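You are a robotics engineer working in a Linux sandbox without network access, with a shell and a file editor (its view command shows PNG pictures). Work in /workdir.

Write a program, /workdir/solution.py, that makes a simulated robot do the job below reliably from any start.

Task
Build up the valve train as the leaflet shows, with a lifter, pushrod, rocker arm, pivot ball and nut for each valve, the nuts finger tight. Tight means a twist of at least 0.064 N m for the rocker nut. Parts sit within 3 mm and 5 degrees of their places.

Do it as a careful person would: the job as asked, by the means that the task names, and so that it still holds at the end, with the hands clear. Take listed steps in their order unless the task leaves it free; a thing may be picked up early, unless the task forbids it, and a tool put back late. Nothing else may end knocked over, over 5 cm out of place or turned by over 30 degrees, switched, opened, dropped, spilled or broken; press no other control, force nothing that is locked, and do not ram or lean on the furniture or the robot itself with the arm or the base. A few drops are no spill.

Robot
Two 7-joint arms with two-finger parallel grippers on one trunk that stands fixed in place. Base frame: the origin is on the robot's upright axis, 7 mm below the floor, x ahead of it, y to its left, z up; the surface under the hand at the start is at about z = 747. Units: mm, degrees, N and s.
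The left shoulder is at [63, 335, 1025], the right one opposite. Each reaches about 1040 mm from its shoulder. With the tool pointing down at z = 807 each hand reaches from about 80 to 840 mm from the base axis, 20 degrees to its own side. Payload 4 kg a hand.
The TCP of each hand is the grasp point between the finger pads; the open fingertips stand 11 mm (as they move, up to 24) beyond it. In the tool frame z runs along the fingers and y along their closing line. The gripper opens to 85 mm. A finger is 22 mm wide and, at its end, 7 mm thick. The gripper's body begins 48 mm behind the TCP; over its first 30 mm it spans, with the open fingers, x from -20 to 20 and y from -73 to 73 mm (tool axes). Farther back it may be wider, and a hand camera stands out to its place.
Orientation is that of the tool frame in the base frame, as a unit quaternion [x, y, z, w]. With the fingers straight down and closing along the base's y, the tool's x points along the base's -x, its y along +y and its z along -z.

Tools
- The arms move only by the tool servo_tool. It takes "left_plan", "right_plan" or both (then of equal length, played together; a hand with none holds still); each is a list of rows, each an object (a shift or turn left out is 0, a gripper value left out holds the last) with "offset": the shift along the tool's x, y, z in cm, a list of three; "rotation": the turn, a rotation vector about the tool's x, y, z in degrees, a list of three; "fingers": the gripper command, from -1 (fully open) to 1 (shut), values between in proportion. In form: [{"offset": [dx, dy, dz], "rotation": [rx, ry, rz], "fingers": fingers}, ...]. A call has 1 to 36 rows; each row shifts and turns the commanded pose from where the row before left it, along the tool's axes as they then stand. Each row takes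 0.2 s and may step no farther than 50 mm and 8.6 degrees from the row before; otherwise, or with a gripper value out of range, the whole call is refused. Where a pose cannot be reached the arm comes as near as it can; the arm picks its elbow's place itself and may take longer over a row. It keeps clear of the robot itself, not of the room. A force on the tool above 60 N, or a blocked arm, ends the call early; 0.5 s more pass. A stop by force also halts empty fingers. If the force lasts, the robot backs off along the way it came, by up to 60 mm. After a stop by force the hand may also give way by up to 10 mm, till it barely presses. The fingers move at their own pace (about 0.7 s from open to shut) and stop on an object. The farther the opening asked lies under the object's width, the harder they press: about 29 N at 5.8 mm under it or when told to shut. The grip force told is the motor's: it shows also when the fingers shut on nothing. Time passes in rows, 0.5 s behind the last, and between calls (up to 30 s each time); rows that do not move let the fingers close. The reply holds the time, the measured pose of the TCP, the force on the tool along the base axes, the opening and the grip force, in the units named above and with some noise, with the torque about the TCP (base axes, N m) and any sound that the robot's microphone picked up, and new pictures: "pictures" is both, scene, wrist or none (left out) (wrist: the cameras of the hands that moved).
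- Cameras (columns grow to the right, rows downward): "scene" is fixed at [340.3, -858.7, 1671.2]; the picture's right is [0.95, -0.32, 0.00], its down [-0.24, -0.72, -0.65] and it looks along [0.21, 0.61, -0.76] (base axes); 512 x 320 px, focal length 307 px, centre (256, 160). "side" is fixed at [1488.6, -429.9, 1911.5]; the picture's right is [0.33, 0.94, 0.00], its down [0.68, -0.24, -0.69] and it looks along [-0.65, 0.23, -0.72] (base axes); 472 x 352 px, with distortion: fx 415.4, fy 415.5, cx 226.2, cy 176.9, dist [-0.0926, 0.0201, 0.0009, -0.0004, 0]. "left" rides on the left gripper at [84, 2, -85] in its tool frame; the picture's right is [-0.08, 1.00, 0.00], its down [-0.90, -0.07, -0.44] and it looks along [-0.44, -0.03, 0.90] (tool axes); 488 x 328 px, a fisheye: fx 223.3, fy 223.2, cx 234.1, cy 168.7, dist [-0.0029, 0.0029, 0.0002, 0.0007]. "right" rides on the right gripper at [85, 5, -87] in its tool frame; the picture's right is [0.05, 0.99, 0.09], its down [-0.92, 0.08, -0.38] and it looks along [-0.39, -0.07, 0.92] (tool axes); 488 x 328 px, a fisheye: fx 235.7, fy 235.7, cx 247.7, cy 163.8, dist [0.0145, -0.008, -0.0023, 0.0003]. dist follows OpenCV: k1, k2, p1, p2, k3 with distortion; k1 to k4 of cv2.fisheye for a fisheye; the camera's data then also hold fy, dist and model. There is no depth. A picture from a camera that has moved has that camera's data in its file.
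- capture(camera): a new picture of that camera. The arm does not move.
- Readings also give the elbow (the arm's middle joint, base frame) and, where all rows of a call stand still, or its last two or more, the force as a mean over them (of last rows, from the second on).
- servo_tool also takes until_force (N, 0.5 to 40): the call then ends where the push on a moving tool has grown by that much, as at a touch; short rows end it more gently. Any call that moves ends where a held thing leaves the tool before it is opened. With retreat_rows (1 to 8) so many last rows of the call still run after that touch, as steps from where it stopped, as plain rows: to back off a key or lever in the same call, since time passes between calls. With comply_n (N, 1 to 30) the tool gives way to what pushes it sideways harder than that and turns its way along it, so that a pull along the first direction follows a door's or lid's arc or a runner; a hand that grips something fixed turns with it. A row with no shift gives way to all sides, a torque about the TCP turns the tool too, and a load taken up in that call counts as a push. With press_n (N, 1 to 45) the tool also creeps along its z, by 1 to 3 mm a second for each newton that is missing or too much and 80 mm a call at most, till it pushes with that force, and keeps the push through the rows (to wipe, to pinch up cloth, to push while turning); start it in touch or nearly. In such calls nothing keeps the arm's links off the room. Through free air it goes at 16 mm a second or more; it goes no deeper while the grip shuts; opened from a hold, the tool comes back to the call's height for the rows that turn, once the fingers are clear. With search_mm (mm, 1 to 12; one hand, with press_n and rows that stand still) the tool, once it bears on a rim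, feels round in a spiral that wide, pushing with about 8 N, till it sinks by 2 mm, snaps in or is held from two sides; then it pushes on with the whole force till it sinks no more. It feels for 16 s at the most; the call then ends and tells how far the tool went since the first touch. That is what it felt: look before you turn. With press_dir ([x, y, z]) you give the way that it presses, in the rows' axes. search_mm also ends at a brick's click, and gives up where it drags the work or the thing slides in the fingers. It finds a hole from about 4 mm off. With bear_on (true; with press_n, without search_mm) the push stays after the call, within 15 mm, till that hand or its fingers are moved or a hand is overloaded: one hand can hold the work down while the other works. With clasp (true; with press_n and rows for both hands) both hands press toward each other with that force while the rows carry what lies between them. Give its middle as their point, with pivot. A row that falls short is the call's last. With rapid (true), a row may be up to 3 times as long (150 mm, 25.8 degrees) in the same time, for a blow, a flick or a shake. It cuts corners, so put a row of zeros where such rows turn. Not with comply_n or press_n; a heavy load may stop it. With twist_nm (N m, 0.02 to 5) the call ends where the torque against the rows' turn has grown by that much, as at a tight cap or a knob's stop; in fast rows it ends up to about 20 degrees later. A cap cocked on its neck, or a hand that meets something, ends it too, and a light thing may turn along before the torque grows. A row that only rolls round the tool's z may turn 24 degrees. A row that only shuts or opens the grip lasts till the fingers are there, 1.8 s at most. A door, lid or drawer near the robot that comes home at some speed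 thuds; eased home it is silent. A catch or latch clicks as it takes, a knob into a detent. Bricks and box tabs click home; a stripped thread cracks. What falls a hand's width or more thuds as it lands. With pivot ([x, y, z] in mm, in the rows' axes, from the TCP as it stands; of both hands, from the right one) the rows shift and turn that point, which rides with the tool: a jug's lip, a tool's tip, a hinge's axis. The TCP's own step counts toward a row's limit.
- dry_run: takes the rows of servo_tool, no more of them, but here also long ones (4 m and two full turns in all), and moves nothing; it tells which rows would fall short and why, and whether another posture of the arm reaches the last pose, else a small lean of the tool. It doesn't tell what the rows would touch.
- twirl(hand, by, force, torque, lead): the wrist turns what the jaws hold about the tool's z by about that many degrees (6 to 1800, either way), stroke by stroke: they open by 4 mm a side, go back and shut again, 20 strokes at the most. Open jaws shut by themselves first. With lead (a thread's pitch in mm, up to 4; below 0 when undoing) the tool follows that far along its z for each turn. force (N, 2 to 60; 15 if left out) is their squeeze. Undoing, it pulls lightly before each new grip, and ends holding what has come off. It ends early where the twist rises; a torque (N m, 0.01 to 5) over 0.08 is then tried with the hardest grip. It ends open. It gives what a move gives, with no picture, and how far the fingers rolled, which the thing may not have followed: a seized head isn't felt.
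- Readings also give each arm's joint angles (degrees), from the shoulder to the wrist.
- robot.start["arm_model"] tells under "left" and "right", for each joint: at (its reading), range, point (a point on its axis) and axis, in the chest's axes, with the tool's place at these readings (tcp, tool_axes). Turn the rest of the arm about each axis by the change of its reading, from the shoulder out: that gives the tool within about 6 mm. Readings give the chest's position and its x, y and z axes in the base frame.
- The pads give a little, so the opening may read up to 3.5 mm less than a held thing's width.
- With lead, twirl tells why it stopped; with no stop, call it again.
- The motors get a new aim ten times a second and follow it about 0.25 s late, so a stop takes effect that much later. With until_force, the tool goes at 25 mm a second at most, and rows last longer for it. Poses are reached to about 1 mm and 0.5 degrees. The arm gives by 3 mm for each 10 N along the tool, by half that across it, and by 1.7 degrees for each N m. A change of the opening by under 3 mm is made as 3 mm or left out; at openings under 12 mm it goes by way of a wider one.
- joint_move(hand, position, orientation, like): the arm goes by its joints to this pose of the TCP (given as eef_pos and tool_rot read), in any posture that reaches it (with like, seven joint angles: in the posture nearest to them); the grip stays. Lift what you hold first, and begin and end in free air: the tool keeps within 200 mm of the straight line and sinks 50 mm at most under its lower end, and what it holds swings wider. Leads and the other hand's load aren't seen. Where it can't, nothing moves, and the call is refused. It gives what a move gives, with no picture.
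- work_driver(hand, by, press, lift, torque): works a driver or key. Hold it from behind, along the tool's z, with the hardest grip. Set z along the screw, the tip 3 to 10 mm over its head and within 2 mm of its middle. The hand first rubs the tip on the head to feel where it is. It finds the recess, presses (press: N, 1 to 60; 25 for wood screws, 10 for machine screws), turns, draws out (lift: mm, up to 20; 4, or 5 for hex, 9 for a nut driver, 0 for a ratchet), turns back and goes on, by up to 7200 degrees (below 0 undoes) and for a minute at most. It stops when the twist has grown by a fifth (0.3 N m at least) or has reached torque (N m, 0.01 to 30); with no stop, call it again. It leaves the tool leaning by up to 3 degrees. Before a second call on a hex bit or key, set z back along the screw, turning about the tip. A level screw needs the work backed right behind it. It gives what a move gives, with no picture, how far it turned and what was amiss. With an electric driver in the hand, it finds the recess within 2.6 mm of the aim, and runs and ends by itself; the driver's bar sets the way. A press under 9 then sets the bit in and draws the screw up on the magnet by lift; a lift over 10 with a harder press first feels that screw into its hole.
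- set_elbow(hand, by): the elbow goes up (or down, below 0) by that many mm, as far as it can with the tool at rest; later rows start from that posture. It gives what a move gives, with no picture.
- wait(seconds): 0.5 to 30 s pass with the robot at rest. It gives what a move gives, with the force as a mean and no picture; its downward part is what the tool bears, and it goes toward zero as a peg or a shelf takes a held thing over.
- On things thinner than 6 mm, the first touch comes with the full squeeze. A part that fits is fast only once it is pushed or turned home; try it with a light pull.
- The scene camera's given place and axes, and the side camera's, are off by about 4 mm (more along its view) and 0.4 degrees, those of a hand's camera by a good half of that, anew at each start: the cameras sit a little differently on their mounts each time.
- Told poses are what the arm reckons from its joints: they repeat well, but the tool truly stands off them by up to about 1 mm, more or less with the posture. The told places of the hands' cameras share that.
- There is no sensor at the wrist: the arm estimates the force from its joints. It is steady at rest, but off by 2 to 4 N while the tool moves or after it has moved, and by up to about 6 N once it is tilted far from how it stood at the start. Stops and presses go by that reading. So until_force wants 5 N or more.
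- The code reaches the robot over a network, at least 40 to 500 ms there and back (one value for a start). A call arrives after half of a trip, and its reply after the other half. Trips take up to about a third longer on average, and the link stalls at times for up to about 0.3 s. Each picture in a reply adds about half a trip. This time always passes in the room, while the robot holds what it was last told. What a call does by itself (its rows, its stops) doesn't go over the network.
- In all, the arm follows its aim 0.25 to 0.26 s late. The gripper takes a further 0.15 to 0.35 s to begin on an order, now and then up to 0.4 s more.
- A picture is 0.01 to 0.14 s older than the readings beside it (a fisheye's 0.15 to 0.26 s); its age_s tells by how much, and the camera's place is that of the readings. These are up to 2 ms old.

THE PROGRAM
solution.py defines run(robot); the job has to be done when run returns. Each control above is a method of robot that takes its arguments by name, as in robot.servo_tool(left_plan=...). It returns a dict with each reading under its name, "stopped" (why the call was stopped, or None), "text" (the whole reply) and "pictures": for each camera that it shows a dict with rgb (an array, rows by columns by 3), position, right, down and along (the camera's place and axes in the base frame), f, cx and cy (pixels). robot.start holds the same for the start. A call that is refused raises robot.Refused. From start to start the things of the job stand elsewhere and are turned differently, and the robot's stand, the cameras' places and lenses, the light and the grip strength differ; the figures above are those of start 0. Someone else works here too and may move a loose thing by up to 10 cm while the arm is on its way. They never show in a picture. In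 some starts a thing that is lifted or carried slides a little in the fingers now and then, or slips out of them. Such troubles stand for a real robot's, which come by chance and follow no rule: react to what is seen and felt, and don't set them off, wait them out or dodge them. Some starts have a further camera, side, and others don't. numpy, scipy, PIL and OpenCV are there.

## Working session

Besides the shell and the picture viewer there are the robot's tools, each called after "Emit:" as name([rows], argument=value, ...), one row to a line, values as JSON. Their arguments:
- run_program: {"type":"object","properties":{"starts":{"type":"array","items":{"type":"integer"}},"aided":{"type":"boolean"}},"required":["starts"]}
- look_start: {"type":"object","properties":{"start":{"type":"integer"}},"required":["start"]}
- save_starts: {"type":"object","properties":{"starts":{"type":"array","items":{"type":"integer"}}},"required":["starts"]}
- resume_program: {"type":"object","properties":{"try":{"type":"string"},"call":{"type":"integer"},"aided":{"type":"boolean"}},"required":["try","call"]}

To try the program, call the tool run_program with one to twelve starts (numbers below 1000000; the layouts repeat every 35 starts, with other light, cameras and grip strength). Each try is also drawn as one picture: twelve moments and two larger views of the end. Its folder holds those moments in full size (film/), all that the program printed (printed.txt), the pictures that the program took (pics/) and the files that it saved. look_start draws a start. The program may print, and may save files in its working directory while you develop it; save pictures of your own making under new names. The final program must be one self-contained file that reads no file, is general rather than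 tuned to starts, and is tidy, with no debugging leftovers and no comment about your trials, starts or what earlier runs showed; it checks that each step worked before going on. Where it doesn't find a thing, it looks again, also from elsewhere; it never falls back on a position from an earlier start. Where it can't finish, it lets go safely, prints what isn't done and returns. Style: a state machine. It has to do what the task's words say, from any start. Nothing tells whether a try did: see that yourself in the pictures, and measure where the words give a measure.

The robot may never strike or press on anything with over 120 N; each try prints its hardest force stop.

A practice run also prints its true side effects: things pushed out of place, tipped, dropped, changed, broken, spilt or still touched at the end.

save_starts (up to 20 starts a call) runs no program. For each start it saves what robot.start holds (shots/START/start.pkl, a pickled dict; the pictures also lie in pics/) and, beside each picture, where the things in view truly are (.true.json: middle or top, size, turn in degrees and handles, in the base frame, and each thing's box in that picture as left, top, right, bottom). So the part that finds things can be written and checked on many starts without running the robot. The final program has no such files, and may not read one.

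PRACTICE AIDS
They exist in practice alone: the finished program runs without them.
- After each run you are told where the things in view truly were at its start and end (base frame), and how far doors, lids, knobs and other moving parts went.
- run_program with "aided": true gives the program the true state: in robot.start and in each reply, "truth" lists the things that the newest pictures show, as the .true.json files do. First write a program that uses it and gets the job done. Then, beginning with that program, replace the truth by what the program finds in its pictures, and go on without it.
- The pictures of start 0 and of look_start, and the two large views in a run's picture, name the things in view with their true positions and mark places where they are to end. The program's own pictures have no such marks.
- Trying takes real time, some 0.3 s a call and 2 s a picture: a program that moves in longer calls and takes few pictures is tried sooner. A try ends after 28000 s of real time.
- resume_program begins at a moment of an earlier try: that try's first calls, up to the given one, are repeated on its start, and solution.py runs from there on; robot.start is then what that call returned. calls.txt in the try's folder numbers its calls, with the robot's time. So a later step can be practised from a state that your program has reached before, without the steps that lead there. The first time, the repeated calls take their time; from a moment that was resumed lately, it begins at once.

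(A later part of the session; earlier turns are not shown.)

View /workdir/v/a.png

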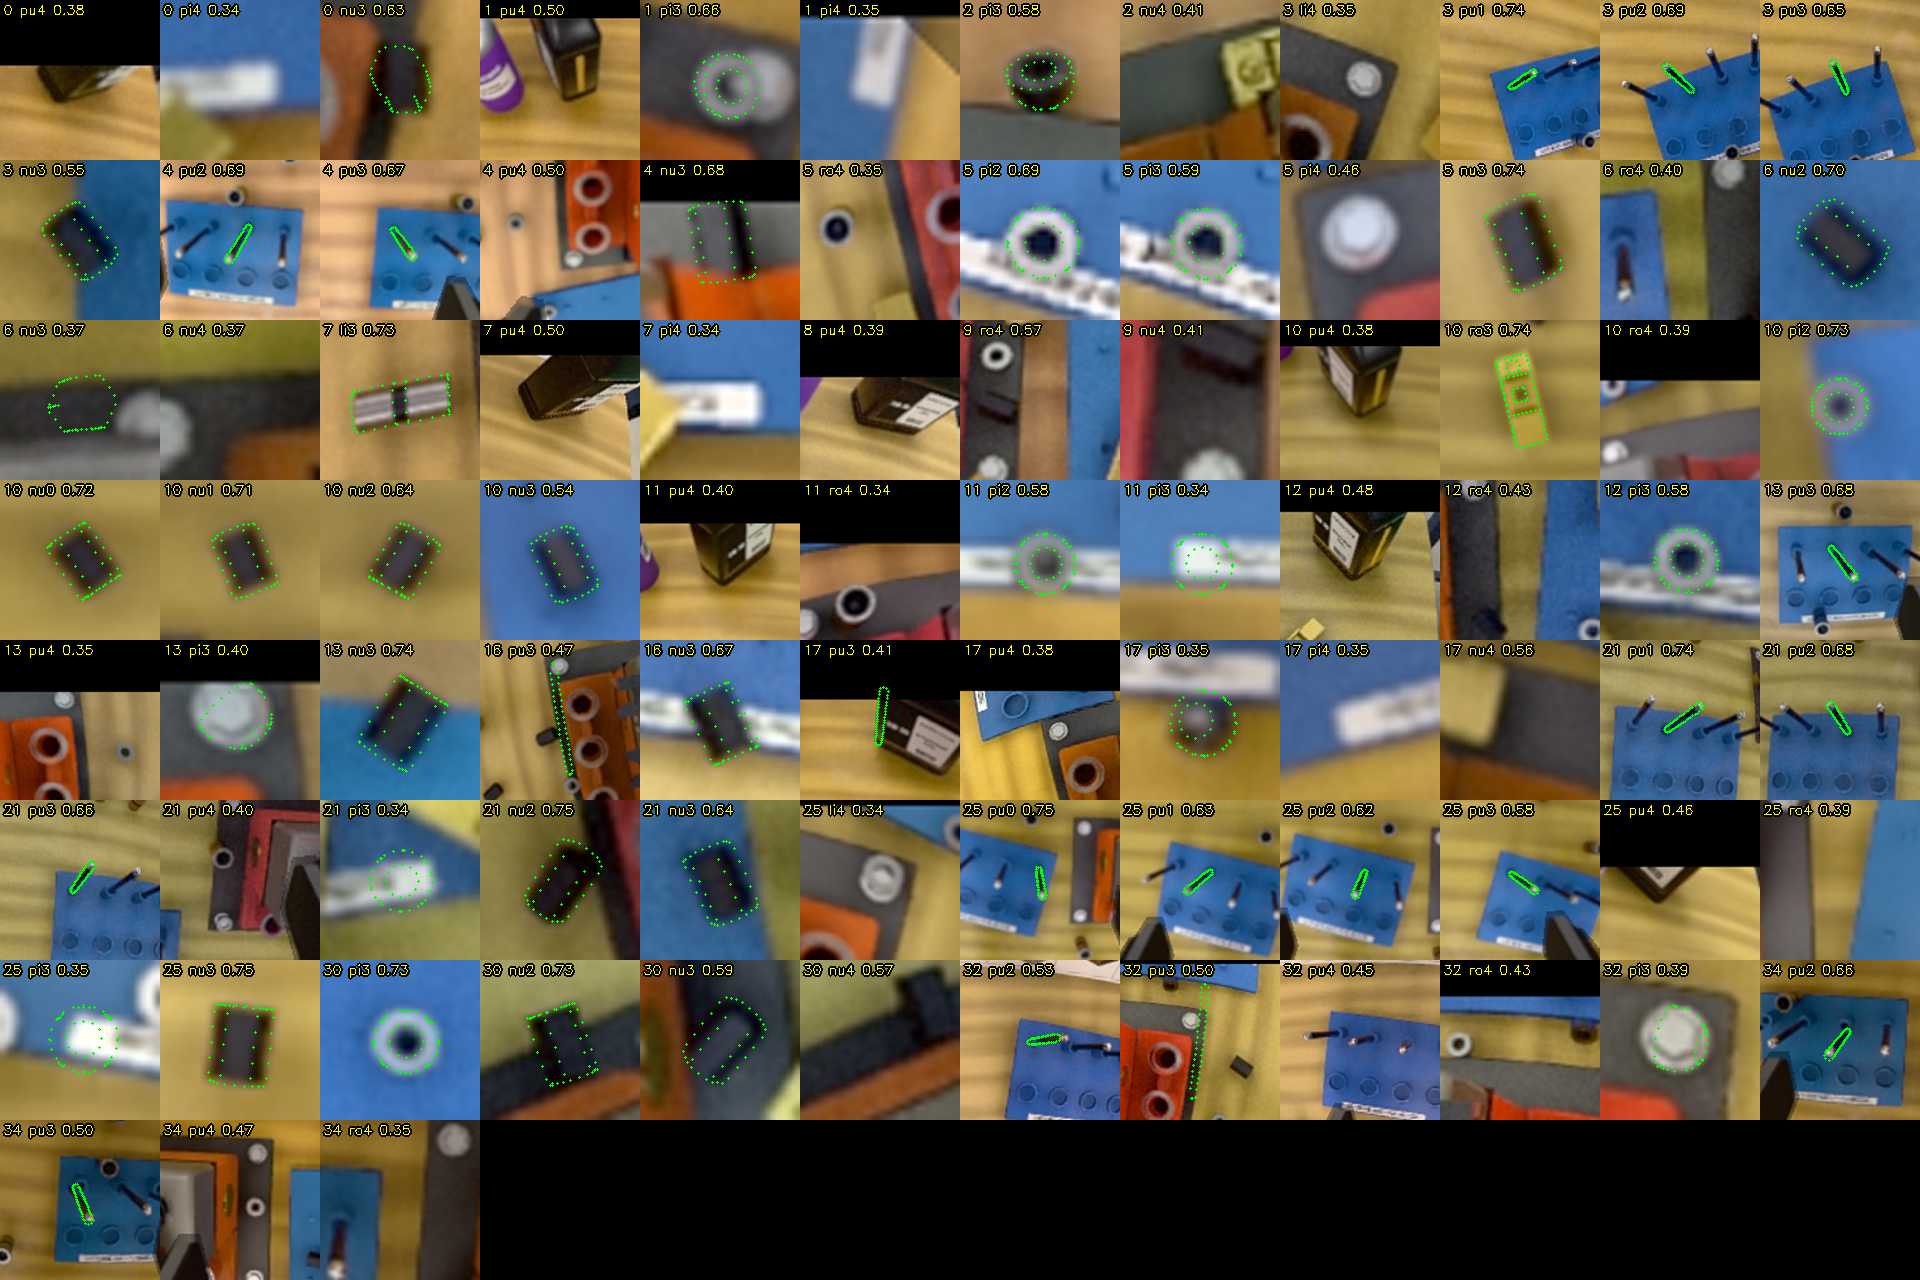

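```bash
cd /workdir && ls && wc -l src/*.py && cat src/a_geometry.py src/b_shapes.py
```

```text
__pycache__
build.py
cache
calib.pkl
calib2.pkl
coarse.pkl
crop.py
devlog.py
dv.py
ed.py
k1.py
layouts.txt
lib.py
m1.py
m2.py
m3.py
m4.py
m5.py
m6.py
mont.py
ms.py
pics
runs
shots
show.py
solution.py
src
start0
t1.py
t10.py
t11.py
t12.py
t13.py
t14.py
t2.py
t3.py
t4.py
t5.py
t6.py
t7.py
t8.py
t9.py
up.py
v
xp.py
  190 src/a_geometry.py
  110 src/b_shapes.py
  259 src/c_vision.py
  163 src/d_arm.py
  116 src/e_ground.py
  111 src/f_parts.py
  137 src/g_finding.py
   99 src/h_bench.py
 1185 total
"""Builds up a four-valve train: lifters, pushrods, rocker arms, pivot balls and nuts.

Units are mm and degrees. A pose is a 4 x 4 matrix in the robot's base frame; the pose of a
thing also carries the common scale of the engine and its parts, which the cameras measure.
"""
import functools
import itertools
from dataclasses import dataclass

import cv2
import numpy as np
from scipy import ndimage
from scipy.spatial import ConvexHull
from scipy.spatial.transform import Rotation

# ---------------------------------------------------------------------------- geometry

X, Y, Z = np.eye(3)


def unit(v):
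    return v / (np.linalg.norm(v, axis=-1, keepdims=True) + 1e-12)


def shift(*offset):
    pose = np.eye(4)
    pose[:3, 3] = np.ravel(offset)
    return pose


def turn(vector):
    """The pose that turns by a rotation vector."""
    pose = np.eye(4)
    pose[:3, :3] = cv2.Rodrigues(np.radians(np.asarray(vector, float)))[0]
    return pose


def scaled(scale):
    return np.diag([scale, scale, scale, 1.0])


def scale_of(pose):
    return np.linalg.norm(pose[:3, 0])


def rigid(pose):
    return pose @ scaled(1 / scale_of(pose))


def inverse(pose):
    return np.linalg.inv(pose)


def apply(pose, points):
    return np.asarray(points) @ pose[:3, :3].T + pose[:3, 3]


def turn_about(point, vector):
    return shift(point) @ turn(vector) @ shift(-np.asarray(point))


def frame(origin, y_axis, z_axis):
    """The pose with this z axis and, as nearly as possible, this y axis."""
    z_axis = unit(np.asarray(z_axis, float))
    x_axis = unit(np.cross(y_axis, z_axis))
    pose = shift(origin)
    pose[:3, :3] = np.column_stack([x_axis, np.cross(z_axis, x_axis), z_axis])
    return pose


def rotation_between(a, b):
    """The rotation vector from pose a to pose b, in the axes of a."""
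    return Rotation.from_matrix(rigid(a)[:3, :3].T @ rigid(b)[:3, :3]).as_rotvec(degrees=True)


def angle_between(a, b):
    return np.degrees(np.arccos(np.clip(unit(a) @ unit(b), -1, 1)))


def heading(vector):
    return np.degrees(np.arctan2(vector[1], vector[0]))


def bearing(degrees):
    return np.array([np.cos(np.radians(degrees)), np.sin(np.radians(degrees)), 0.0])


def polygon(x, y, z, radius, corners):
    return np.array([(x, y, z) + radius * bearing(360 * i / corners) for i in range(corners)])


def box(xs, ys, zs):
    return np.array(list(itertools.product(xs, ys, zs)), float)


def grid(xs, ys):
    return np.stack(np.broadcast_arrays(xs[:, None], ys, 0.0), -1)


def post(x, y, radius, zs, corners=12):
    return np.vstack([polygon(x, y, z, radius, corners) for z in zs])


def slab(profile, ys):
    return np.array([(x, y, z) for x, z in profile for y in ys], float)


def line(a, b, spacing, radius=0.0):
    """Edge samples (point, tangent, radius); with a radius, one outline of a cylinder."""
    a, b = np.array(a, float), np.array(b, float)
    count = max(1, round(np.linalg.norm(b - a) / spacing))
    return np.array([[*(a + (b - a) * (i + 0.5) / count), *unit(b - a), radius] for i in range(count)])


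def chain(points, spacing, closed=False):
    points = list(points) + ([points[0]] if closed else [])
    return np.vstack([line(a, b, spacing) for a, b in zip(points, points[1:])])


def ring(x, y, z, radius, count):
    tangents = np.cross(Z, polygon(0, 0, 0, 1, count))
    return np.column_stack([polygon(x, y, z, radius, count), tangents, np.zeros(count)])


def flanks(x, y, radius, zs, spacing):
    return np.vstack([line((x, y, zs[0]), (x, y, zs[1]), spacing, r) for r in (radius, -radius)])


def rectangle(xs, ys, z, spacing):
    corners = [(xs[0], ys[0], z), (xs[1], ys[0], z), (xs[1], ys[1], z), (xs[0], ys[1], z)]
    return chain(corners, spacing, closed=True)


class Shape:
    """A union of convex solids. A camera sees its edges, and its rims where they bound its outline."""

    BEVELS = unit(np.delete(box((-1, 0, 1), (-1, 0, 1), (-1, 0, 1)), 13, axis=0))

    def __init__(self, solids, edges=(), rims=()):
        faces = [np.unique(ConvexHull(solid).equations.round(5), axis=0) for solid in solids]
        bevels = [np.column_stack([self.BEVELS, -(solid @ self.BEVELS.T).max(0)]) for solid in solids]
        self.faces = self._packed(faces)
        self.bevelled = self._packed([np.vstack(pair) for pair in zip(faces, bevels)])
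        self.corners = np.vstack(solids)
        self.low, self.high = self.corners.min(0), self.corners.max(0)
        self.edges = np.vstack([np.zeros((0, 7)), *edges, *rims])
        self.is_rim = np.arange(len(self.edges)) >= sum(map(len, edges))

    @staticmethod
    def _packed(plane_sets):
        return np.vstack(plane_sets).astype(np.float32), np.cumsum([0] + [len(p) for p in plane_sets[:-1]])

    @staticmethod
    def _heights(planes, points):
        return planes[:, :3] @ np.asarray(points, np.float32).T + planes[:, 3:]

    def distance(self, points, exact_within=np.inf):
        """A lower bound of each point's distance, negative inside."""
        planes, firsts = self.bevelled
        result = np.maximum(self.low - points, points - self.high).max(1)
        near = result < exact_within
        if near.any():
            result[near] = np.maximum.reduceat(self._heights(planes, points[near]), firsts).min(0)
        return result

    def hides(self, points, eye, skin=0.35):
        """Whether the shape, less its skin, lies between each point and the eye."""
        planes, firsts = self.faces
        start = self._heights(planes, points) + skin
        rate = self._heights(planes, [eye]) + skin - start
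        rate[np.abs(rate) < 1e-6] = 1e-6
        crossing = -start / rate
        enter = np.maximum.reduceat(np.where(rate < 0, crossing, 0), firsts)
        leave = np.minimum.reduceat(np.where(rate > 0, crossing, 1), firsts)
        return (enter < leave).any(0)

    def outline(self, eye):
        """The edge points that the eye sees, and their tangents."""
        points, tangents, radii = self.edges[:, :3], self.edges[:, 3:6], self.edges[:, 6:]
        points = points + radii * unit(np.cross(tangents, points - eye))
        seen = ~self.hides(points, eye)
        rims = points[seen & self.is_rim]
        here, behind = self.distance(np.vstack([rims, rims + 2 * unit(rims - eye)])).reshape(2, -1)
        seen[seen & self.is_rim] = (here < 0.5) & (behind > np.minimum(here, 0) - 0.1)
        return points[seen], tangents[seen]


def distance_from(shape, pose, points, exact_within=np.inf):
    scale = scale_of(pose)
    return scale * shape.distance(apply(inverse(pose), points), exact_within / scale)
# ---------------------------------------------------------------------------- the engine

# The engine's frame lies on the table midway between the studs; x runs from bores to valves.
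VALVE_YS = (-81.5, -29.2, 29.2, 81.5)
BORE_X, BORE_TOP, STUD_TOP, SPRING_X, SPRING_TOP, GUIDE_TOP = -60.4, 61.0, 231.5, 36.5, 201.5, 176.8
PLATE = ((-94.8, 85.6), (-150.4, 150.4), (0, 8))
SHELF = ((-83.4, -17), (-112.5, 112.5), (8, 24))
BLOCK = ((-17.5, 67), (-112.5, 112.5), (8, 101))
HEAD = ((-18, 67.5), (-113, 113), (101, 161))


def engine_shape():
    solids = [box(*PLATE), box(*SHELF), box(*BLOCK), box(*HEAD), box((-66, -54), (-81, 81), (20, 50))]
    edges = [rectangle((-19, 68.2), (-114, 114), 101.2, 14)]
    for x, y in itertools.product((-78.2, 69), (-134, 134)):
        solids.append(post(x, y, 10, (8, 16), 8))
    for y in VALVE_YS:
        guide = [(-36, y - 14.3), (12.5, y - 14.3), (12.5, y + 14.3), (-36, y + 14.3)]
        solids += [post(BORE_X, y, 17.5, (20, BORE_TOP)), post(0, y, 13, (161, 174), 8),
                   box((-40, 12.5), (y - 14.3, y + 14.3), (174, GUIDE_TOP)),
                   post(0, y, 4.8, (GUIDE_TOP, STUD_TOP), 8), post(SPRING_X, y, 14.4, (161, SPRING_TOP))]
        edges += [ring(BORE_X, y, BORE_TOP, 17.5, 16), ring(SPRING_X, y, SPRING_TOP, 14.4, 20),
                  flanks(0, y, 4.8, (192, 228), 6), chain([(*corner, GUIDE_TOP) for corner in guide], 8)]
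    return Shape(solids, edges, [rectangle(*PLATE[:2], z, 10) for z in PLATE[2]])


def faces(xs, ys, zs, spacing):
    """Points spread over the top and the sides of a box."""
    limits = (xs, ys, zs)
    inner = [np.arange(a + (b - a) % spacing / 2, b, spacing) for a, b in limits]
    return np.vstack([box(*inner[:axis], limits[axis][axis == 2:], *inner[axis + 1:]) for axis in range(3)])


def engine_colours():
    """Points on the engine and on the wood about it, with their usual colours."""
    wood = box((-125, -105, 100, 125), range(-140, 141, 35), (0,))
    rims = np.vstack([polygon(SPRING_X, y, SPRING_TOP, 9, 4) for y in VALVE_YS])
    groups = [(faces(*PLATE, 22), (50, 48, 48)), (faces(*SHELF, 24), (125, 48, 22)),
              (faces(*BLOCK, 24), (135, 50, 20)), (faces(*HEAD, 22), (90, 84, 74)), (wood, (190, 140, 70)),
              (box((-24, -10, 4), VALVE_YS, (GUIDE_TOP,)), (35, 33, 33)), (rims, (160, 135, 65))]
    return np.vstack([p for p, _ in groups]), np.vstack([np.tile(c, (len(p), 1)) for p, c in groups])


def tray_shape(length, fittings):
    """A tray with rows (x, radius, height) of rings, sleeves or pegs."""
    xs, ys = (-length / 2, length / 2), (-99.5, 99.5)
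    posts = [post(x, y, radius, (TRAY_TOP, TRAY_TOP + height), 8)
             for x, radius, height in fittings for y in (-76, -25.3, 25.3, 76)]
    return Shape([box(xs, ys, (0, TRAY_TOP)), *posts], rims=[rectangle(xs, ys, z, 10) for z in (0, TRAY_TOP)])


ENGINE = engine_shape()
ENGINE_BULK = Shape([box((-18, 68), (-113, 113), (0, 161)), box((-40, 50), (-96, 96), (161, 200)),
                     box((-78, -17), (-100, 100), (0, 58))])
TRAY_TOP = 10.0
TRAYS = (tray_shape(150, [(-28, 15, 6), (46, 8, 35)]), tray_shape(219, [(57, 3, 5), (-17, 3, 5), (-68, 3, 5)]))

# ---------------------------------------------------------------------------- the gripper

OPEN = 85.0
PAD_LENGTH = 37.5


def tip_reach(gap):
    """How far the fingertips stand beyond the TCP at this opening."""
    return np.sqrt(57.5 ** 2 - (gap / 2 - 5.5) ** 2) - 33


def balls(radius, xs, ys, zs):
    return np.array([(*centre, radius) for centre in itertools.product(xs, ys, zs)], float)


def link(radius, xs, a, b, count):
    return np.array([(x, *point, radius) for x in xs for point in np.linspace(a, b, count)])


@functools.lru_cache(maxsize=None)
def finger_links(gap):
    """The links of both fingers in the tool frame, each as balls (x, y, z, radius)."""
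    y, z = gap / 2, tip_reach(gap)
    knuckle, heel = (y + 7.7, z - 44.5), (y + 25.7, z - 51)
    crank = (30.6, -83.5) + 31.7 * bearing(33 - np.degrees(np.arcsin((y - 5.5) / 57.5)))[:2]
    finger = [link(3.3, (-7.7, -2.6, 2.6, 7.7), (y + 3.3, z - 3.3), (y + 3.3, z - 35), 7),
              link(4.5, (-3.5, 3.5), (y + 7.5, z - 16), (y + 8.5, z - 36), 4),
              link(7, (-7, 7), knuckle, heel, 3), link(7, (-13, 0, 13), knuckle, (13.2, -77.5), 5),
              link(8, (-7, 7), heel, crank, 5)]
    return [part * (1, side, 1, 1) for part in finger for side in (1, -1)]


PALM = np.vstack([balls(10, (-10, 10), (-28, 0, 28), (-75,)), balls(14, (-22, 22), (-18, 0, 18), (-98,))])
WRIST = np.vstack([balls(47, (0,), (0,), range(-135, -330, -35)), balls(13, (-41,), (-10, 10), (-95, -115)),
                   balls(27, (81,), (0,), (-99,)), balls(25, (60,), (-28, 0, 28), (-150,))])


@functools.lru_cache(maxsize=None)
def hand_balls(gap):
    return np.vstack([*finger_links(gap), PALM, WRIST])


def open_pads_shape():
    solids, edges = [], []
    for side in (1, -1):
        face, inner, outer = side * 42.5, side * 43.7, side * 49.1
        solids.append(box((-11, 11), (face, outer), (-26.5, 11)))
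        edges += [chain([(11, inner, -26.5), (11, outer, -26.5), (11, outer, 7.5), (11, inner, 7.5)], 2, True),
                  line((-6, face, 10.8), (6, face, 10.8), 1.5), line((-10.7, face, -24), (-10.7, face, 5), 2)]
    return Shape(solids, edges)


OPEN_PADS = open_pads_shape()
```

```bash
cd /workdir && cat src/c_vision.py src/d_arm.py
```

```text
# ---------------------------------------------------------------------------- pictures


def ramp(values, none, full):
    return np.clip((values - none) / (full - none), 0, 1)


class Mount:
    """How a camera truly sits against its told place, in its own axes, and how it sees the table's colour."""

    def __init__(self):
        self.error, self.offset = np.zeros(6), np.eye(4)
        self.wood = None

    def correct(self, error):
        self.error, self.offset = error, shift(error[:3]) @ turn(error[3:])


class View:
    """A picture with its camera."""

    def __init__(self, picture, mount, tool=None):
        self.rgb = np.asarray(picture["rgb"], np.float32)
        self.mount, self.tool = mount, tool
        self.told = frame(picture["position"], picture["down"], picture["along"])
        self.focal = float(picture["f"]), float(picture.get("fy", picture["f"]))
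        self.centre = float(picture["cx"]) - 0.5, float(picture["cy"]) - 0.5
        self.fisheye = picture.get("model") == "fisheye"
        self.distortion = [float(k) for k in picture.get("dist", ())][:4 if self.fisheye else 2]
        rows, columns = np.indices(self.rgb.shape[:2])
        off_axis = np.hypot(columns - self.centre[0], rows - self.centre[1]) / self.focal[0]
        self.lit = (off_axis < (1.06 if self.fisheye else np.inf)).astype(np.uint8)
        self.clear = self.lit.copy()
        self.screens = []

    @property
    def pose(self):
        return self.told @ self.mount.offset

    @property
    def eye(self):
        return self.pose[:3, 3]

    def lens(self, points):
        """The pixels of points given in the camera's frame."""
        x, y, z = points[..., 0], points[..., 1], points[..., 2]
        radius = np.sqrt(x * x + y * y) + 1e-9
        ideal = np.arctan2(radius, z)
        if not self.fisheye:
            ideal = np.tan(np.minimum(ideal, 1.0))
        square, bend = ideal * ideal, 0
        for coefficient in self.distortion[::-1]:
            bend = (bend + coefficient) * square
        stretch = ideal * (1 + bend) / radius
        return np.stack([x * stretch * self.focal[0] + self.centre[0], y * stretch * self.focal[1] + self.centre[1]], -1)

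    def project(self, points, offsets=None):
        """The pixels of points; with offsets, a row of them for each offset."""
        pose = self.pose
        points = (points - pose[:3, 3]) @ pose[:3, :3]
        if offsets is not None:
            points = np.float32(points.T)[:, None] + np.float32((offsets @ pose[:3, :3]).T)[:, :, None]
            points = np.moveaxis(points, 0, -1)
        return self.lens(points)

    def unscreened(self, points):
        """Whether no known thing stands between each point and the camera."""
        free, eye = np.ones(len(points), bool), self.eye
        for shape, pose in self.screens if len(points) else ():
            ends = apply(inverse(pose), np.vstack([points, eye]))
            if (ends.min(0) < shape.high).all() and (ends.max(0) > shape.low).all():
                free &= ~shape.hides(ends[:-1], ends[-1])
        return free

    def sample(self, pixels, image=None, fingers_too=False):
        """The image's values at these pixels, and whether the pixels show the room."""
        image = self.rgb if image is None else image
        shape, count = pixels.shape[:-1], pixels.size // 2
        places = np.zeros((count // 128 + 1, 128, 2), np.float32)
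        places.reshape(-1)[:pixels.size] = pixels.ravel()
        values = cv2.remap(image, places, None, cv2.INTER_LINEAR, borderMode=cv2.BORDER_REPLICATE)
        clear = cv2.remap(self.lit if fingers_too else self.clear, places, None, cv2.INTER_NEAREST)
        values = values.reshape(-1, *image.shape[2:])[:count]
        return values.reshape(shape + image.shape[2:]), clear.ravel()[:count].reshape(shape) > 0

    def tones(self):
        """For each pixel, on a log scale: its redness, its yellowness and its brightness."""
        red, green, blue = cv2.split(np.log(cv2.GaussianBlur(self.rgb, (0, 0), 0.6) + 10))
        return cv2.merge([red - green, green - blue, np.maximum(np.maximum(red, green), blue)])

    def grounds(self):
        """Which pixels have the colour of the table, and which that of a tray."""
        (redness, yellowness, brightness), usual = cv2.split(self.tones), self.mount.wood
        wood = (np.abs(redness - usual[0]) < 0.12) & (yellowness > 0.6 * usual[1]) & (brightness > usual[2] - 0.8)
        tray = (redness < -0.3) & (yellowness < -0.15)
        return cv2.morphologyEx(np.dstack([wood, tray]).astype(np.float32), cv2.MORPH_OPEN, np.ones((3, 3)))

    def finishes(self):
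        """How much each pixel looks like black oxide, like steel and like yellow zinc, from 0 to 1."""
        (redness, yellowness, brightness), usual = cv2.split(self.tones), self.mount.wood
        darkness = np.float32(usual[2]) - brightness
        black = ramp(darkness, 0.6, 1.4)
        steel = ramp(np.hypot(redness - 0.05, yellowness - 0.05), 0.45, 0.15) * ramp(darkness, 1.2, 0.7)
        zinc = ramp(np.abs(redness - 0.15), 0.4, 0.2) * ramp(yellowness, 0.2, 0.5) * ramp(darkness, 1.6, 1.1)
        return cv2.merge([black, steel, zinc])

    def grain(self):
        """The direction across the edge at each pixel, its angle doubled; near unit length at a clear edge."""
        shade = np.log(cv2.GaussianBlur(self.rgb, (0, 0), 0.7) + 25)
        shade = 2 * shade - shade.mean(2, keepdims=True)
        du, dv = (cv2.Scharr(shade, -1, *order, scale=1 / 32) for order in ((1, 0), (0, 1)))
        uu, uv, vv = (du * du).mean(2), (du * dv).mean(2), (dv * dv).mean(2)
        return cv2.merge([uu - vv, 2 * uv]) / (uu + vv + 0.04 ** 2)[..., None]

    def bustle(self):
        """How much edges of unlike direction meet about each pixel."""
        strength = cv2.GaussianBlur(np.linalg.norm(self.grain, axis=2), (0, 0), 4)
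        return strength - np.linalg.norm(cv2.GaussianBlur(self.grain, (0, 0), 4), axis=2)


def match_edges(view, shape, placing, reach):
    """Looks for the shape's edges within so many pixels of where they should show.

    Gives the miss of each in pixels, its weight, and how it depends on the placing's entries.
    """
    points, tangents = shape.outline(inverse(placing)[:3, 3])
    if not len(points):
        return np.zeros(0), np.zeros(0), np.zeros((0, 12))
    seen = apply(placing, points)
    pixels = view.lens(seen)
    slopes = (view.lens(seen[:, None] + 0.1 * np.eye(3)) - pixels[:, None]) / 0.1
    along = unit(np.einsum("nij,ni->nj", slopes, tangents @ placing[:3, :3].T))
    across = along[:, ::-1] * (1, -1)
    steps = np.arange(-reach - 1.5, reach + 1.6, 0.5)
    strip = pixels[:, None] + steps[:, None] * across[:, None]
    strips = np.stack([strip + side * along[:, None] for side in (-1, 0, 1)], 1)
    colours, clear = view.sample(strips, fingers_too=shape is OPEN_PADS)
    profile = colours.mean(1)
    contrast = np.linalg.norm(profile[:, 4:] + profile[:, 3:-1] - profile[:, 1:-3] - profile[:, :-4], axis=2)
    steps = steps[2:-2]
    before, here, after = contrast[:, :-2], contrast[:, 1:-1], contrast[:, 2:]
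    merit = here * (here >= before) * (here > after) * np.exp(-(steps[1:-1] / reach) ** 2)
    pick = np.arange(len(points)), merit.argmax(1)
    before, here, after = before[pick], here[pick], after[pick]
    miss = steps[1:-1][pick[1]] + np.clip(0.25 * (before - after) / (before - 2 * here + after - 1e-6), -0.3, 0.3)
    shown = clear.all((1, 2)) & view.unscreened(apply(view.pose, seen))
    weight = shown * (merit[pick] > 0) * here ** 2 / (here ** 2 + 40 ** 2)
    pull = np.einsum("nij,nj->ni", slopes, across)
    terms = pull[:, :, None] * np.column_stack([points, np.ones(len(points))])[:, None]
    return miss, weight, terms.reshape(-1, 12)


def align(sights, values, leeway, reaches, expected=0.0):
    """Adjusts values until the shapes lie on the edges in the pictures.

    sights(values) lists (view, shape, the shape's pose in that camera's frame); leeway is how
    far each value may be expected to stray.
    """
    values, leeway = np.array(values, float), np.array(leeway, float)
    for reach in reaches:
        current = sights(values)
        probes = [sights(values + 1e-3 * step) for step in np.eye(len(values))]
        stiffness, push = np.diag(leeway ** -2.0), (expected - values) / leeway ** 2
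        rows, misses, weights = [], [], []
        for i, (view, shape, placing) in enumerate(current):
            miss, weight, terms = match_edges(view, shape, placing, reach)
            rates = np.array([(probe[i][2] - placing)[:3].ravel() / 1e-3 for probe in probes])
            rows.append(terms @ rates.T)
            misses.append(miss)
            weights.append(weight)
        rows, misses, weights = np.vstack(rows), np.concatenate(misses), np.concatenate(weights)
        step = np.zeros(len(values))
        for tolerance in (1.0, 0.5, 0.3, 0.3):
            trust = weights / (1 + ((misses - rows @ step) / (tolerance * reach)) ** 2) ** 2
            step = np.linalg.solve(stiffness + rows.T @ (rows * trust[:, None]), push + rows.T @ (trust * misses))
        values += step
    return values


def spot_engine(views, table_z):
    """The rough pose of the engine: where its colours fit the pictures best."""
    points, colours = engine_colours()
    usual = np.log(colours + 20.0)

    def scores(pose, offsets):
        total = np.zeros(len(offsets))
        for view in views:
            shown = ~ENGINE.hides(points, apply(inverse(pose), view.pose[:3, 3]))
            found, clear = view.sample(view.project(apply(pose, points[shown]) + offsets[:, None]))
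            share = clear[..., None] / (clear.sum(1)[:, None, None] + 1e-6)
            a, b = (c - (c * share).sum(1, keepdims=True) for c in (np.log(found + 20), usual[shown][None]))
            a, b = (c - 0.6 * c.mean(2, keepdims=True) for c in (a, b))
            spread = np.sqrt((a * a * share).sum((1, 2)) * (b * b * share).sum((1, 2))) + 0.01
            total += clear.mean(1) * (a * b * share).sum((1, 2)) / spread
        return total

    def best(poses, offsets):
        rated = [(scores(pose, offsets), pose) for pose in poses]
        values, pose = max(rated, key=lambda pair: pair[0].max())
        return shift(offsets[values.argmax()]) @ pose, values.max()

    cells = [shift(x, y, table_z) @ turn(yaw * Z)
             for x in range(350, 851, 150) for y in range(-600, 601, 150) for yaw in range(-45, 46, 15)]
    pose, _ = best(cells, box(range(-60, 66, 25), range(-60, 66, 25), (0,)))
    close = [pose @ turn(yaw * Z) @ scaled(scale) for yaw in range(-12, 13, 3) for scale in (0.93, 1, 1.07)]
    return best(close, box(range(-20, 21, 5), range(-20, 21, 5), (-10, 0, 10)))


def mask_fingers(view, gap):
    """Marks the pixels that the hand's own fingers cover."""
    placing = inverse(view.pose) @ view.tool
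    for part in (*finger_links(gap), PALM):
        hull = part[:, None, :3] + (part[:, None, 3:] + 0.5) * box((-1, 1), (-1, 1), (-1, 1))
        pixels = view.lens(apply(placing, hull.reshape(-1, 3)))
        cv2.fillConvexPoly(view.clear, cv2.convexHull(pixels.round().astype(np.int32)), 0)


def spot_pads(views):
    """Roughly how a hand camera is shifted, from where its open fingers show."""
    light = box((11,), (-46.4, 46.4), range(-24, 7, 3))
    dark = np.vstack([box((-7, 0, 7), (-42.5, 42.5), range(-22, 8, 5)), box((11,), (-47, -45, 45, 47), (-31,))])
    shifts = box(range(-9, 10), range(-9, 10), range(-12, 13, 2))
    score = 0
    for view in views:
        placing, shade = inverse(view.told) @ view.tool, np.log(view.rgb.mean(2) + 10)
        a, b = (view.sample(view.lens(apply(placing, p) - shifts[:, None]), shade)[0] for p in (light, dark))
        score = score + a.mean(1) - b.mean(1) - 2 * a.std(1) - 2 * b.std(1)
    return np.concatenate([shifts[score.argmax()], np.zeros(3)])


def calibrate(views, engine, reaches):
    """Fits the engine's pose and scale together with the mounts of the hand cameras."""
    mounts = list(dict.fromkeys(view.mount for view in views))

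    def place(values):
        for i, mount in enumerate(mounts):
            mount.correct(values[5 + 6 * i:11 + 6 * i])
        return shift(values[:3]) @ engine @ turn(values[3] * Z) @ scaled(1 + values[4] / 100)

    def sights(values):
        pose = place(values)
        cameras = [(view, inverse(view.pose)) for view in views]
        return ([(view, ENGINE, camera @ pose) for view, camera in cameras]
                + [(view, OPEN_PADS, camera @ view.tool) for view, camera in cameras])

    values = np.concatenate([np.zeros(5), *(mount.error for mount in mounts)])
    return place(align(sights, values, [30, 30, 30, 10, 10] + len(mounts) * [3, 3, 4, 0.3, 0.3, 0.3], reaches))


def agreement(views, shape, pose):
    """The share of the shape's edges in view that lie on edges in the pictures."""
    matches = [match_edges(view, shape, inverse(view.pose) @ pose, 2) for view in views]
    hits = sum(weight @ (np.abs(miss) < 0.8) for miss, weight, _ in matches)
    return hits / (sum(np.count_nonzero(weight) for _, weight, _ in matches) + 1)
# ---------------------------------------------------------------------------- the arms

UPPER_ARM, FOREARM, HAND = 420.8, 314.3, 309.5
NEAREST, FARTHEST = 265.0, 728.0
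ROWS_PER_CALL = 36


class Trouble(Exception):
    """A step did not go as planned."""


class Link:
    """The robot, with its newest readings."""

    def __init__(self, robot):
        self.robot = robot
        self.readings = dict(robot.start)

    def call(self, control, **arguments):
        try:
            reply = getattr(self.robot, control)(**arguments)
        except self.robot.Refused as refusal:
            raise Trouble(f"{control} was refused: {refusal}") from refusal
        self.readings.update(reply)
        return reply


def glide(start, goal, step=45.0, turn_step=8.0):
    """Poses on the straight way from start to goal, both included."""
    way, rotation = goal[:3, 3] - start[:3, 3], rotation_between(start, goal)
    count = np.ceil(max(1, np.linalg.norm(way) / step, np.linalg.norm(rotation) / turn_step))
    share = np.linspace(0, 1, int(count) + 1)[:, None]
    poses = np.tile(start, (len(share), 1, 1))
    poses[:, :3, 3] += share * way
    poses[:, :3, :3] = start[:3, :3] @ Rotation.from_rotvec(share * rotation, degrees=True).as_matrix()
    return poses


class Arm:
    """One arm with its gripper and camera. Joint angles count the same way on both arms."""

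    def __init__(self, link, side):
        self.link, self.side = link, side
        self.mount = Mount()
        self.opening = OPEN
        model = link.readings["arm_model"][side]
        self.shoulder = np.array([*model["point"][0][:2], 0]) + link.readings["chest position"]
        mirror = np.sign(np.dot(model["axis"][6], model["tool_axes"][2]))
        self.signs = np.array([-mirror, 1, mirror, 1, mirror, 1, mirror])
        self.first_view = View(link.readings["pictures"][side], self.mount, self.pose)
        self.camera = inverse(self.pose) @ self.first_view.told

    def reading(self, name):
        return np.array(self.link.readings[f"{self.side}_{name}"], float)

    @property
    def pose(self):
        return shift(self.reading("eef_pos")) @ turn(Rotation.from_quat(self.reading("tool_rot")).as_rotvec(True))

    @property
    def gap(self):
        return float(self.reading("finger_gap"))

    @property
    def joints(self):
        return self.signs * self.reading("joint angles")

    def postures(self, poses):
        """For each tool pose, with the elbow up: the elbow, the wrist and the joint angles."""
        poses = np.reshape(poses, (-1, 4, 4))
        wrist = poses[:, :3, 3] - HAND * poses[:, :3, 2]
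        span = np.clip(np.linalg.norm(wrist - self.shoulder, axis=1, keepdims=True), NEAREST - 15, FARTHEST + 5)
        out = unit(wrist - self.shoulder)
        rise = np.arccos((UPPER_ARM ** 2 + span ** 2 - FOREARM ** 2) / (2 * UPPER_ARM * span))
        upper = np.cos(rise) * out + np.sin(rise) * unit(Z - out[:, 2:] * out)
        along, across = unit(span * out - UPPER_ARM * upper), unit(np.cross(Z, out))
        bend = np.stack([np.cross(across, along), across, along], 1) @ poses[:, :3, :3]
        angles = (np.arctan2(out[:, 1], out[:, 0]), np.arccos(out[:, 2:]) - rise, np.zeros(len(poses)),
                  np.arccos((upper * along).sum(1)), np.arctan2(bend[:, 1, 2], bend[:, 0, 2]),
                  np.arccos(np.clip(bend[:, 2, 2], -1, 1)), np.arctan2(-bend[:, 2, 1], bend[:, 2, 0]))
        return self.shoulder + UPPER_ARM * upper, wrist, np.degrees(np.column_stack(angles))

    def tool_poses(self, joints):
        upper = Rotation.from_euler("ZYZ", joints[:, :3], degrees=True)
        fore = upper * Rotation.from_rotvec(joints[:, 3:4] * Y, degrees=True)
        hand = fore * Rotation.from_euler("ZYZ", joints[:, 4:] + 180 * Z, degrees=True)
        poses = np.tile(np.eye(4), (len(joints), 1, 1))
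        poses[:, :3, :3] = hand.as_matrix()
        poses[:, :3, 3] = self.shoulder + upper.apply(UPPER_ARM * Z) + fore.apply(FOREARM * Z) + hand.apply(HAND * Z)
        return poses

    def strain(self, poses):
        """How near each pose brings the arm to a limit: 0 is at ease, over 1 is out of reach."""
        _, wrist, joints = self.postures(poses)
        span, out = (np.linalg.norm((wrist - self.shoulder)[:, :axes], axis=1) for axes in (3, 2))
        swing, _, _, _, twist, bend, roll = np.abs(joints).T
        spare = [(FARTHEST - span) / 30, (span - NEAREST) / 50, (out - 130) / 100, (130 - swing) / 30,
                 (140 - twist) / 50, (bend - 10) / 12, (113 - bend) / 10, (165 - roll) / 30]
        return np.maximum(1 - np.min(spare, axis=0), 0)

    def can_glide(self, poses):
        strain, joints = self.strain(poses), self.postures(poses)[2]
        return strain.max() <= max(1.05, strain[0] + 0.05) and np.abs(np.diff(joints, axis=0)).max() < 90

    def sweep(self, start, goal):
        """The tool's poses while the joints go evenly from one set of angles to another."""
        count = np.abs((goal - start) / (1.2, 1.2, 2, 2, 3, 3, 6)).max()
        return self.tool_poses(np.linspace(start, goal, 2 * int(count / 2) + 3))

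    def drawn_in(self, pose):
        """The pose, moved level toward the shoulder if it lies beyond reach."""
        out = pose[:3, 3] - HAND * pose[:3, 2] - self.shoulder
        excess = np.hypot(*out[:2]) - np.sqrt(max((FARTHEST - 3) ** 2 - out[2] ** 2, 0))
        return shift(-max(excess, 0) * bearing(heading(out))) @ pose

    def swing(self, goal, joints=None):
        """Goes to a pose by the joints, in stages where the way bulges."""
        joints = self.postures(goal)[2][0] if joints is None else joints
        way = self.sweep(self.joints, joints)
        bulge = way[:, :3, 3] - np.linspace(way[0, :3, 3], way[-1, :3, 3], len(way))
        if np.abs(bulge).max() > 120 or way[:, 2, 3].min() < way[[0, -1], 2, 3].min() - 30:
            self.swing(way[len(way) // 2], (self.joints + joints) / 2)
            self.swing(goal, joints)
            return
        reply = self.link.call("joint_move", hand=self.side, position=goal[:3, 3].tolist(),
                               orientation=Rotation.from_matrix(goal[:3, :3]).as_quat().tolist(),
                               like=(self.signs * joints).tolist())
        self.check_arrival(goal, reply)

    def follow(self, poses, gap=None, rest=0, **options):
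        """Moves through the poses, of which the first is the present one, then rests for some rows."""
        rows = [{"offset": list(a[:3, :3].T @ (b[:3, 3] - a[:3, 3]) / 10), "rotation": list(rotation_between(a, b))}
                for a, b in zip(poses, poses[1:])] + [{"offset": [0, 0, 0]} for _ in range(rest)]
        if gap is not None and gap != self.opening:
            self.opening = gap
            rows[0]["fingers"] = 1 - 2 * gap / OPEN
        for first in range(0, len(rows), ROWS_PER_CALL):
            last = first + ROWS_PER_CALL >= len(rows)
            extras = {name: value for name, value in options.items() if last or name != "pictures"}
            reply = self.link.call("servo_tool", **{f"{self.side}_plan": rows[first:first + ROWS_PER_CALL]}, **extras)
            if reply["stopped"]:
                break
        return reply

    def move(self, goal, step=45.0, turn_step=8.0, **options):
        """Goes straight to a pose through free air."""
        self.check_arrival(goal, self.follow(glide(self.pose, goal, step, turn_step), **options))

    def miss(self, goal):
        """How far the tool is from a pose, a degree counting as a millimetre."""
        return max(np.linalg.norm(goal[:3, 3] - self.pose[:3, 3]), np.linalg.norm(rotation_between(self.pose, goal)))

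    def check_arrival(self, goal, reply):
        if reply["stopped"] or self.miss(goal) > 10:
            raise Trouble(f"the {self.side} hand fell short: {reply['stopped']}")

    def look(self):
        reply = self.follow([], rest=2, pictures="wrist")
        if self.side not in reply["pictures"]:
            reply = self.link.call("capture", camera=self.side)
        view = View(reply["pictures"][self.side], self.mount, self.pose)
        mask_fingers(view, round(self.gap))
        return view
```

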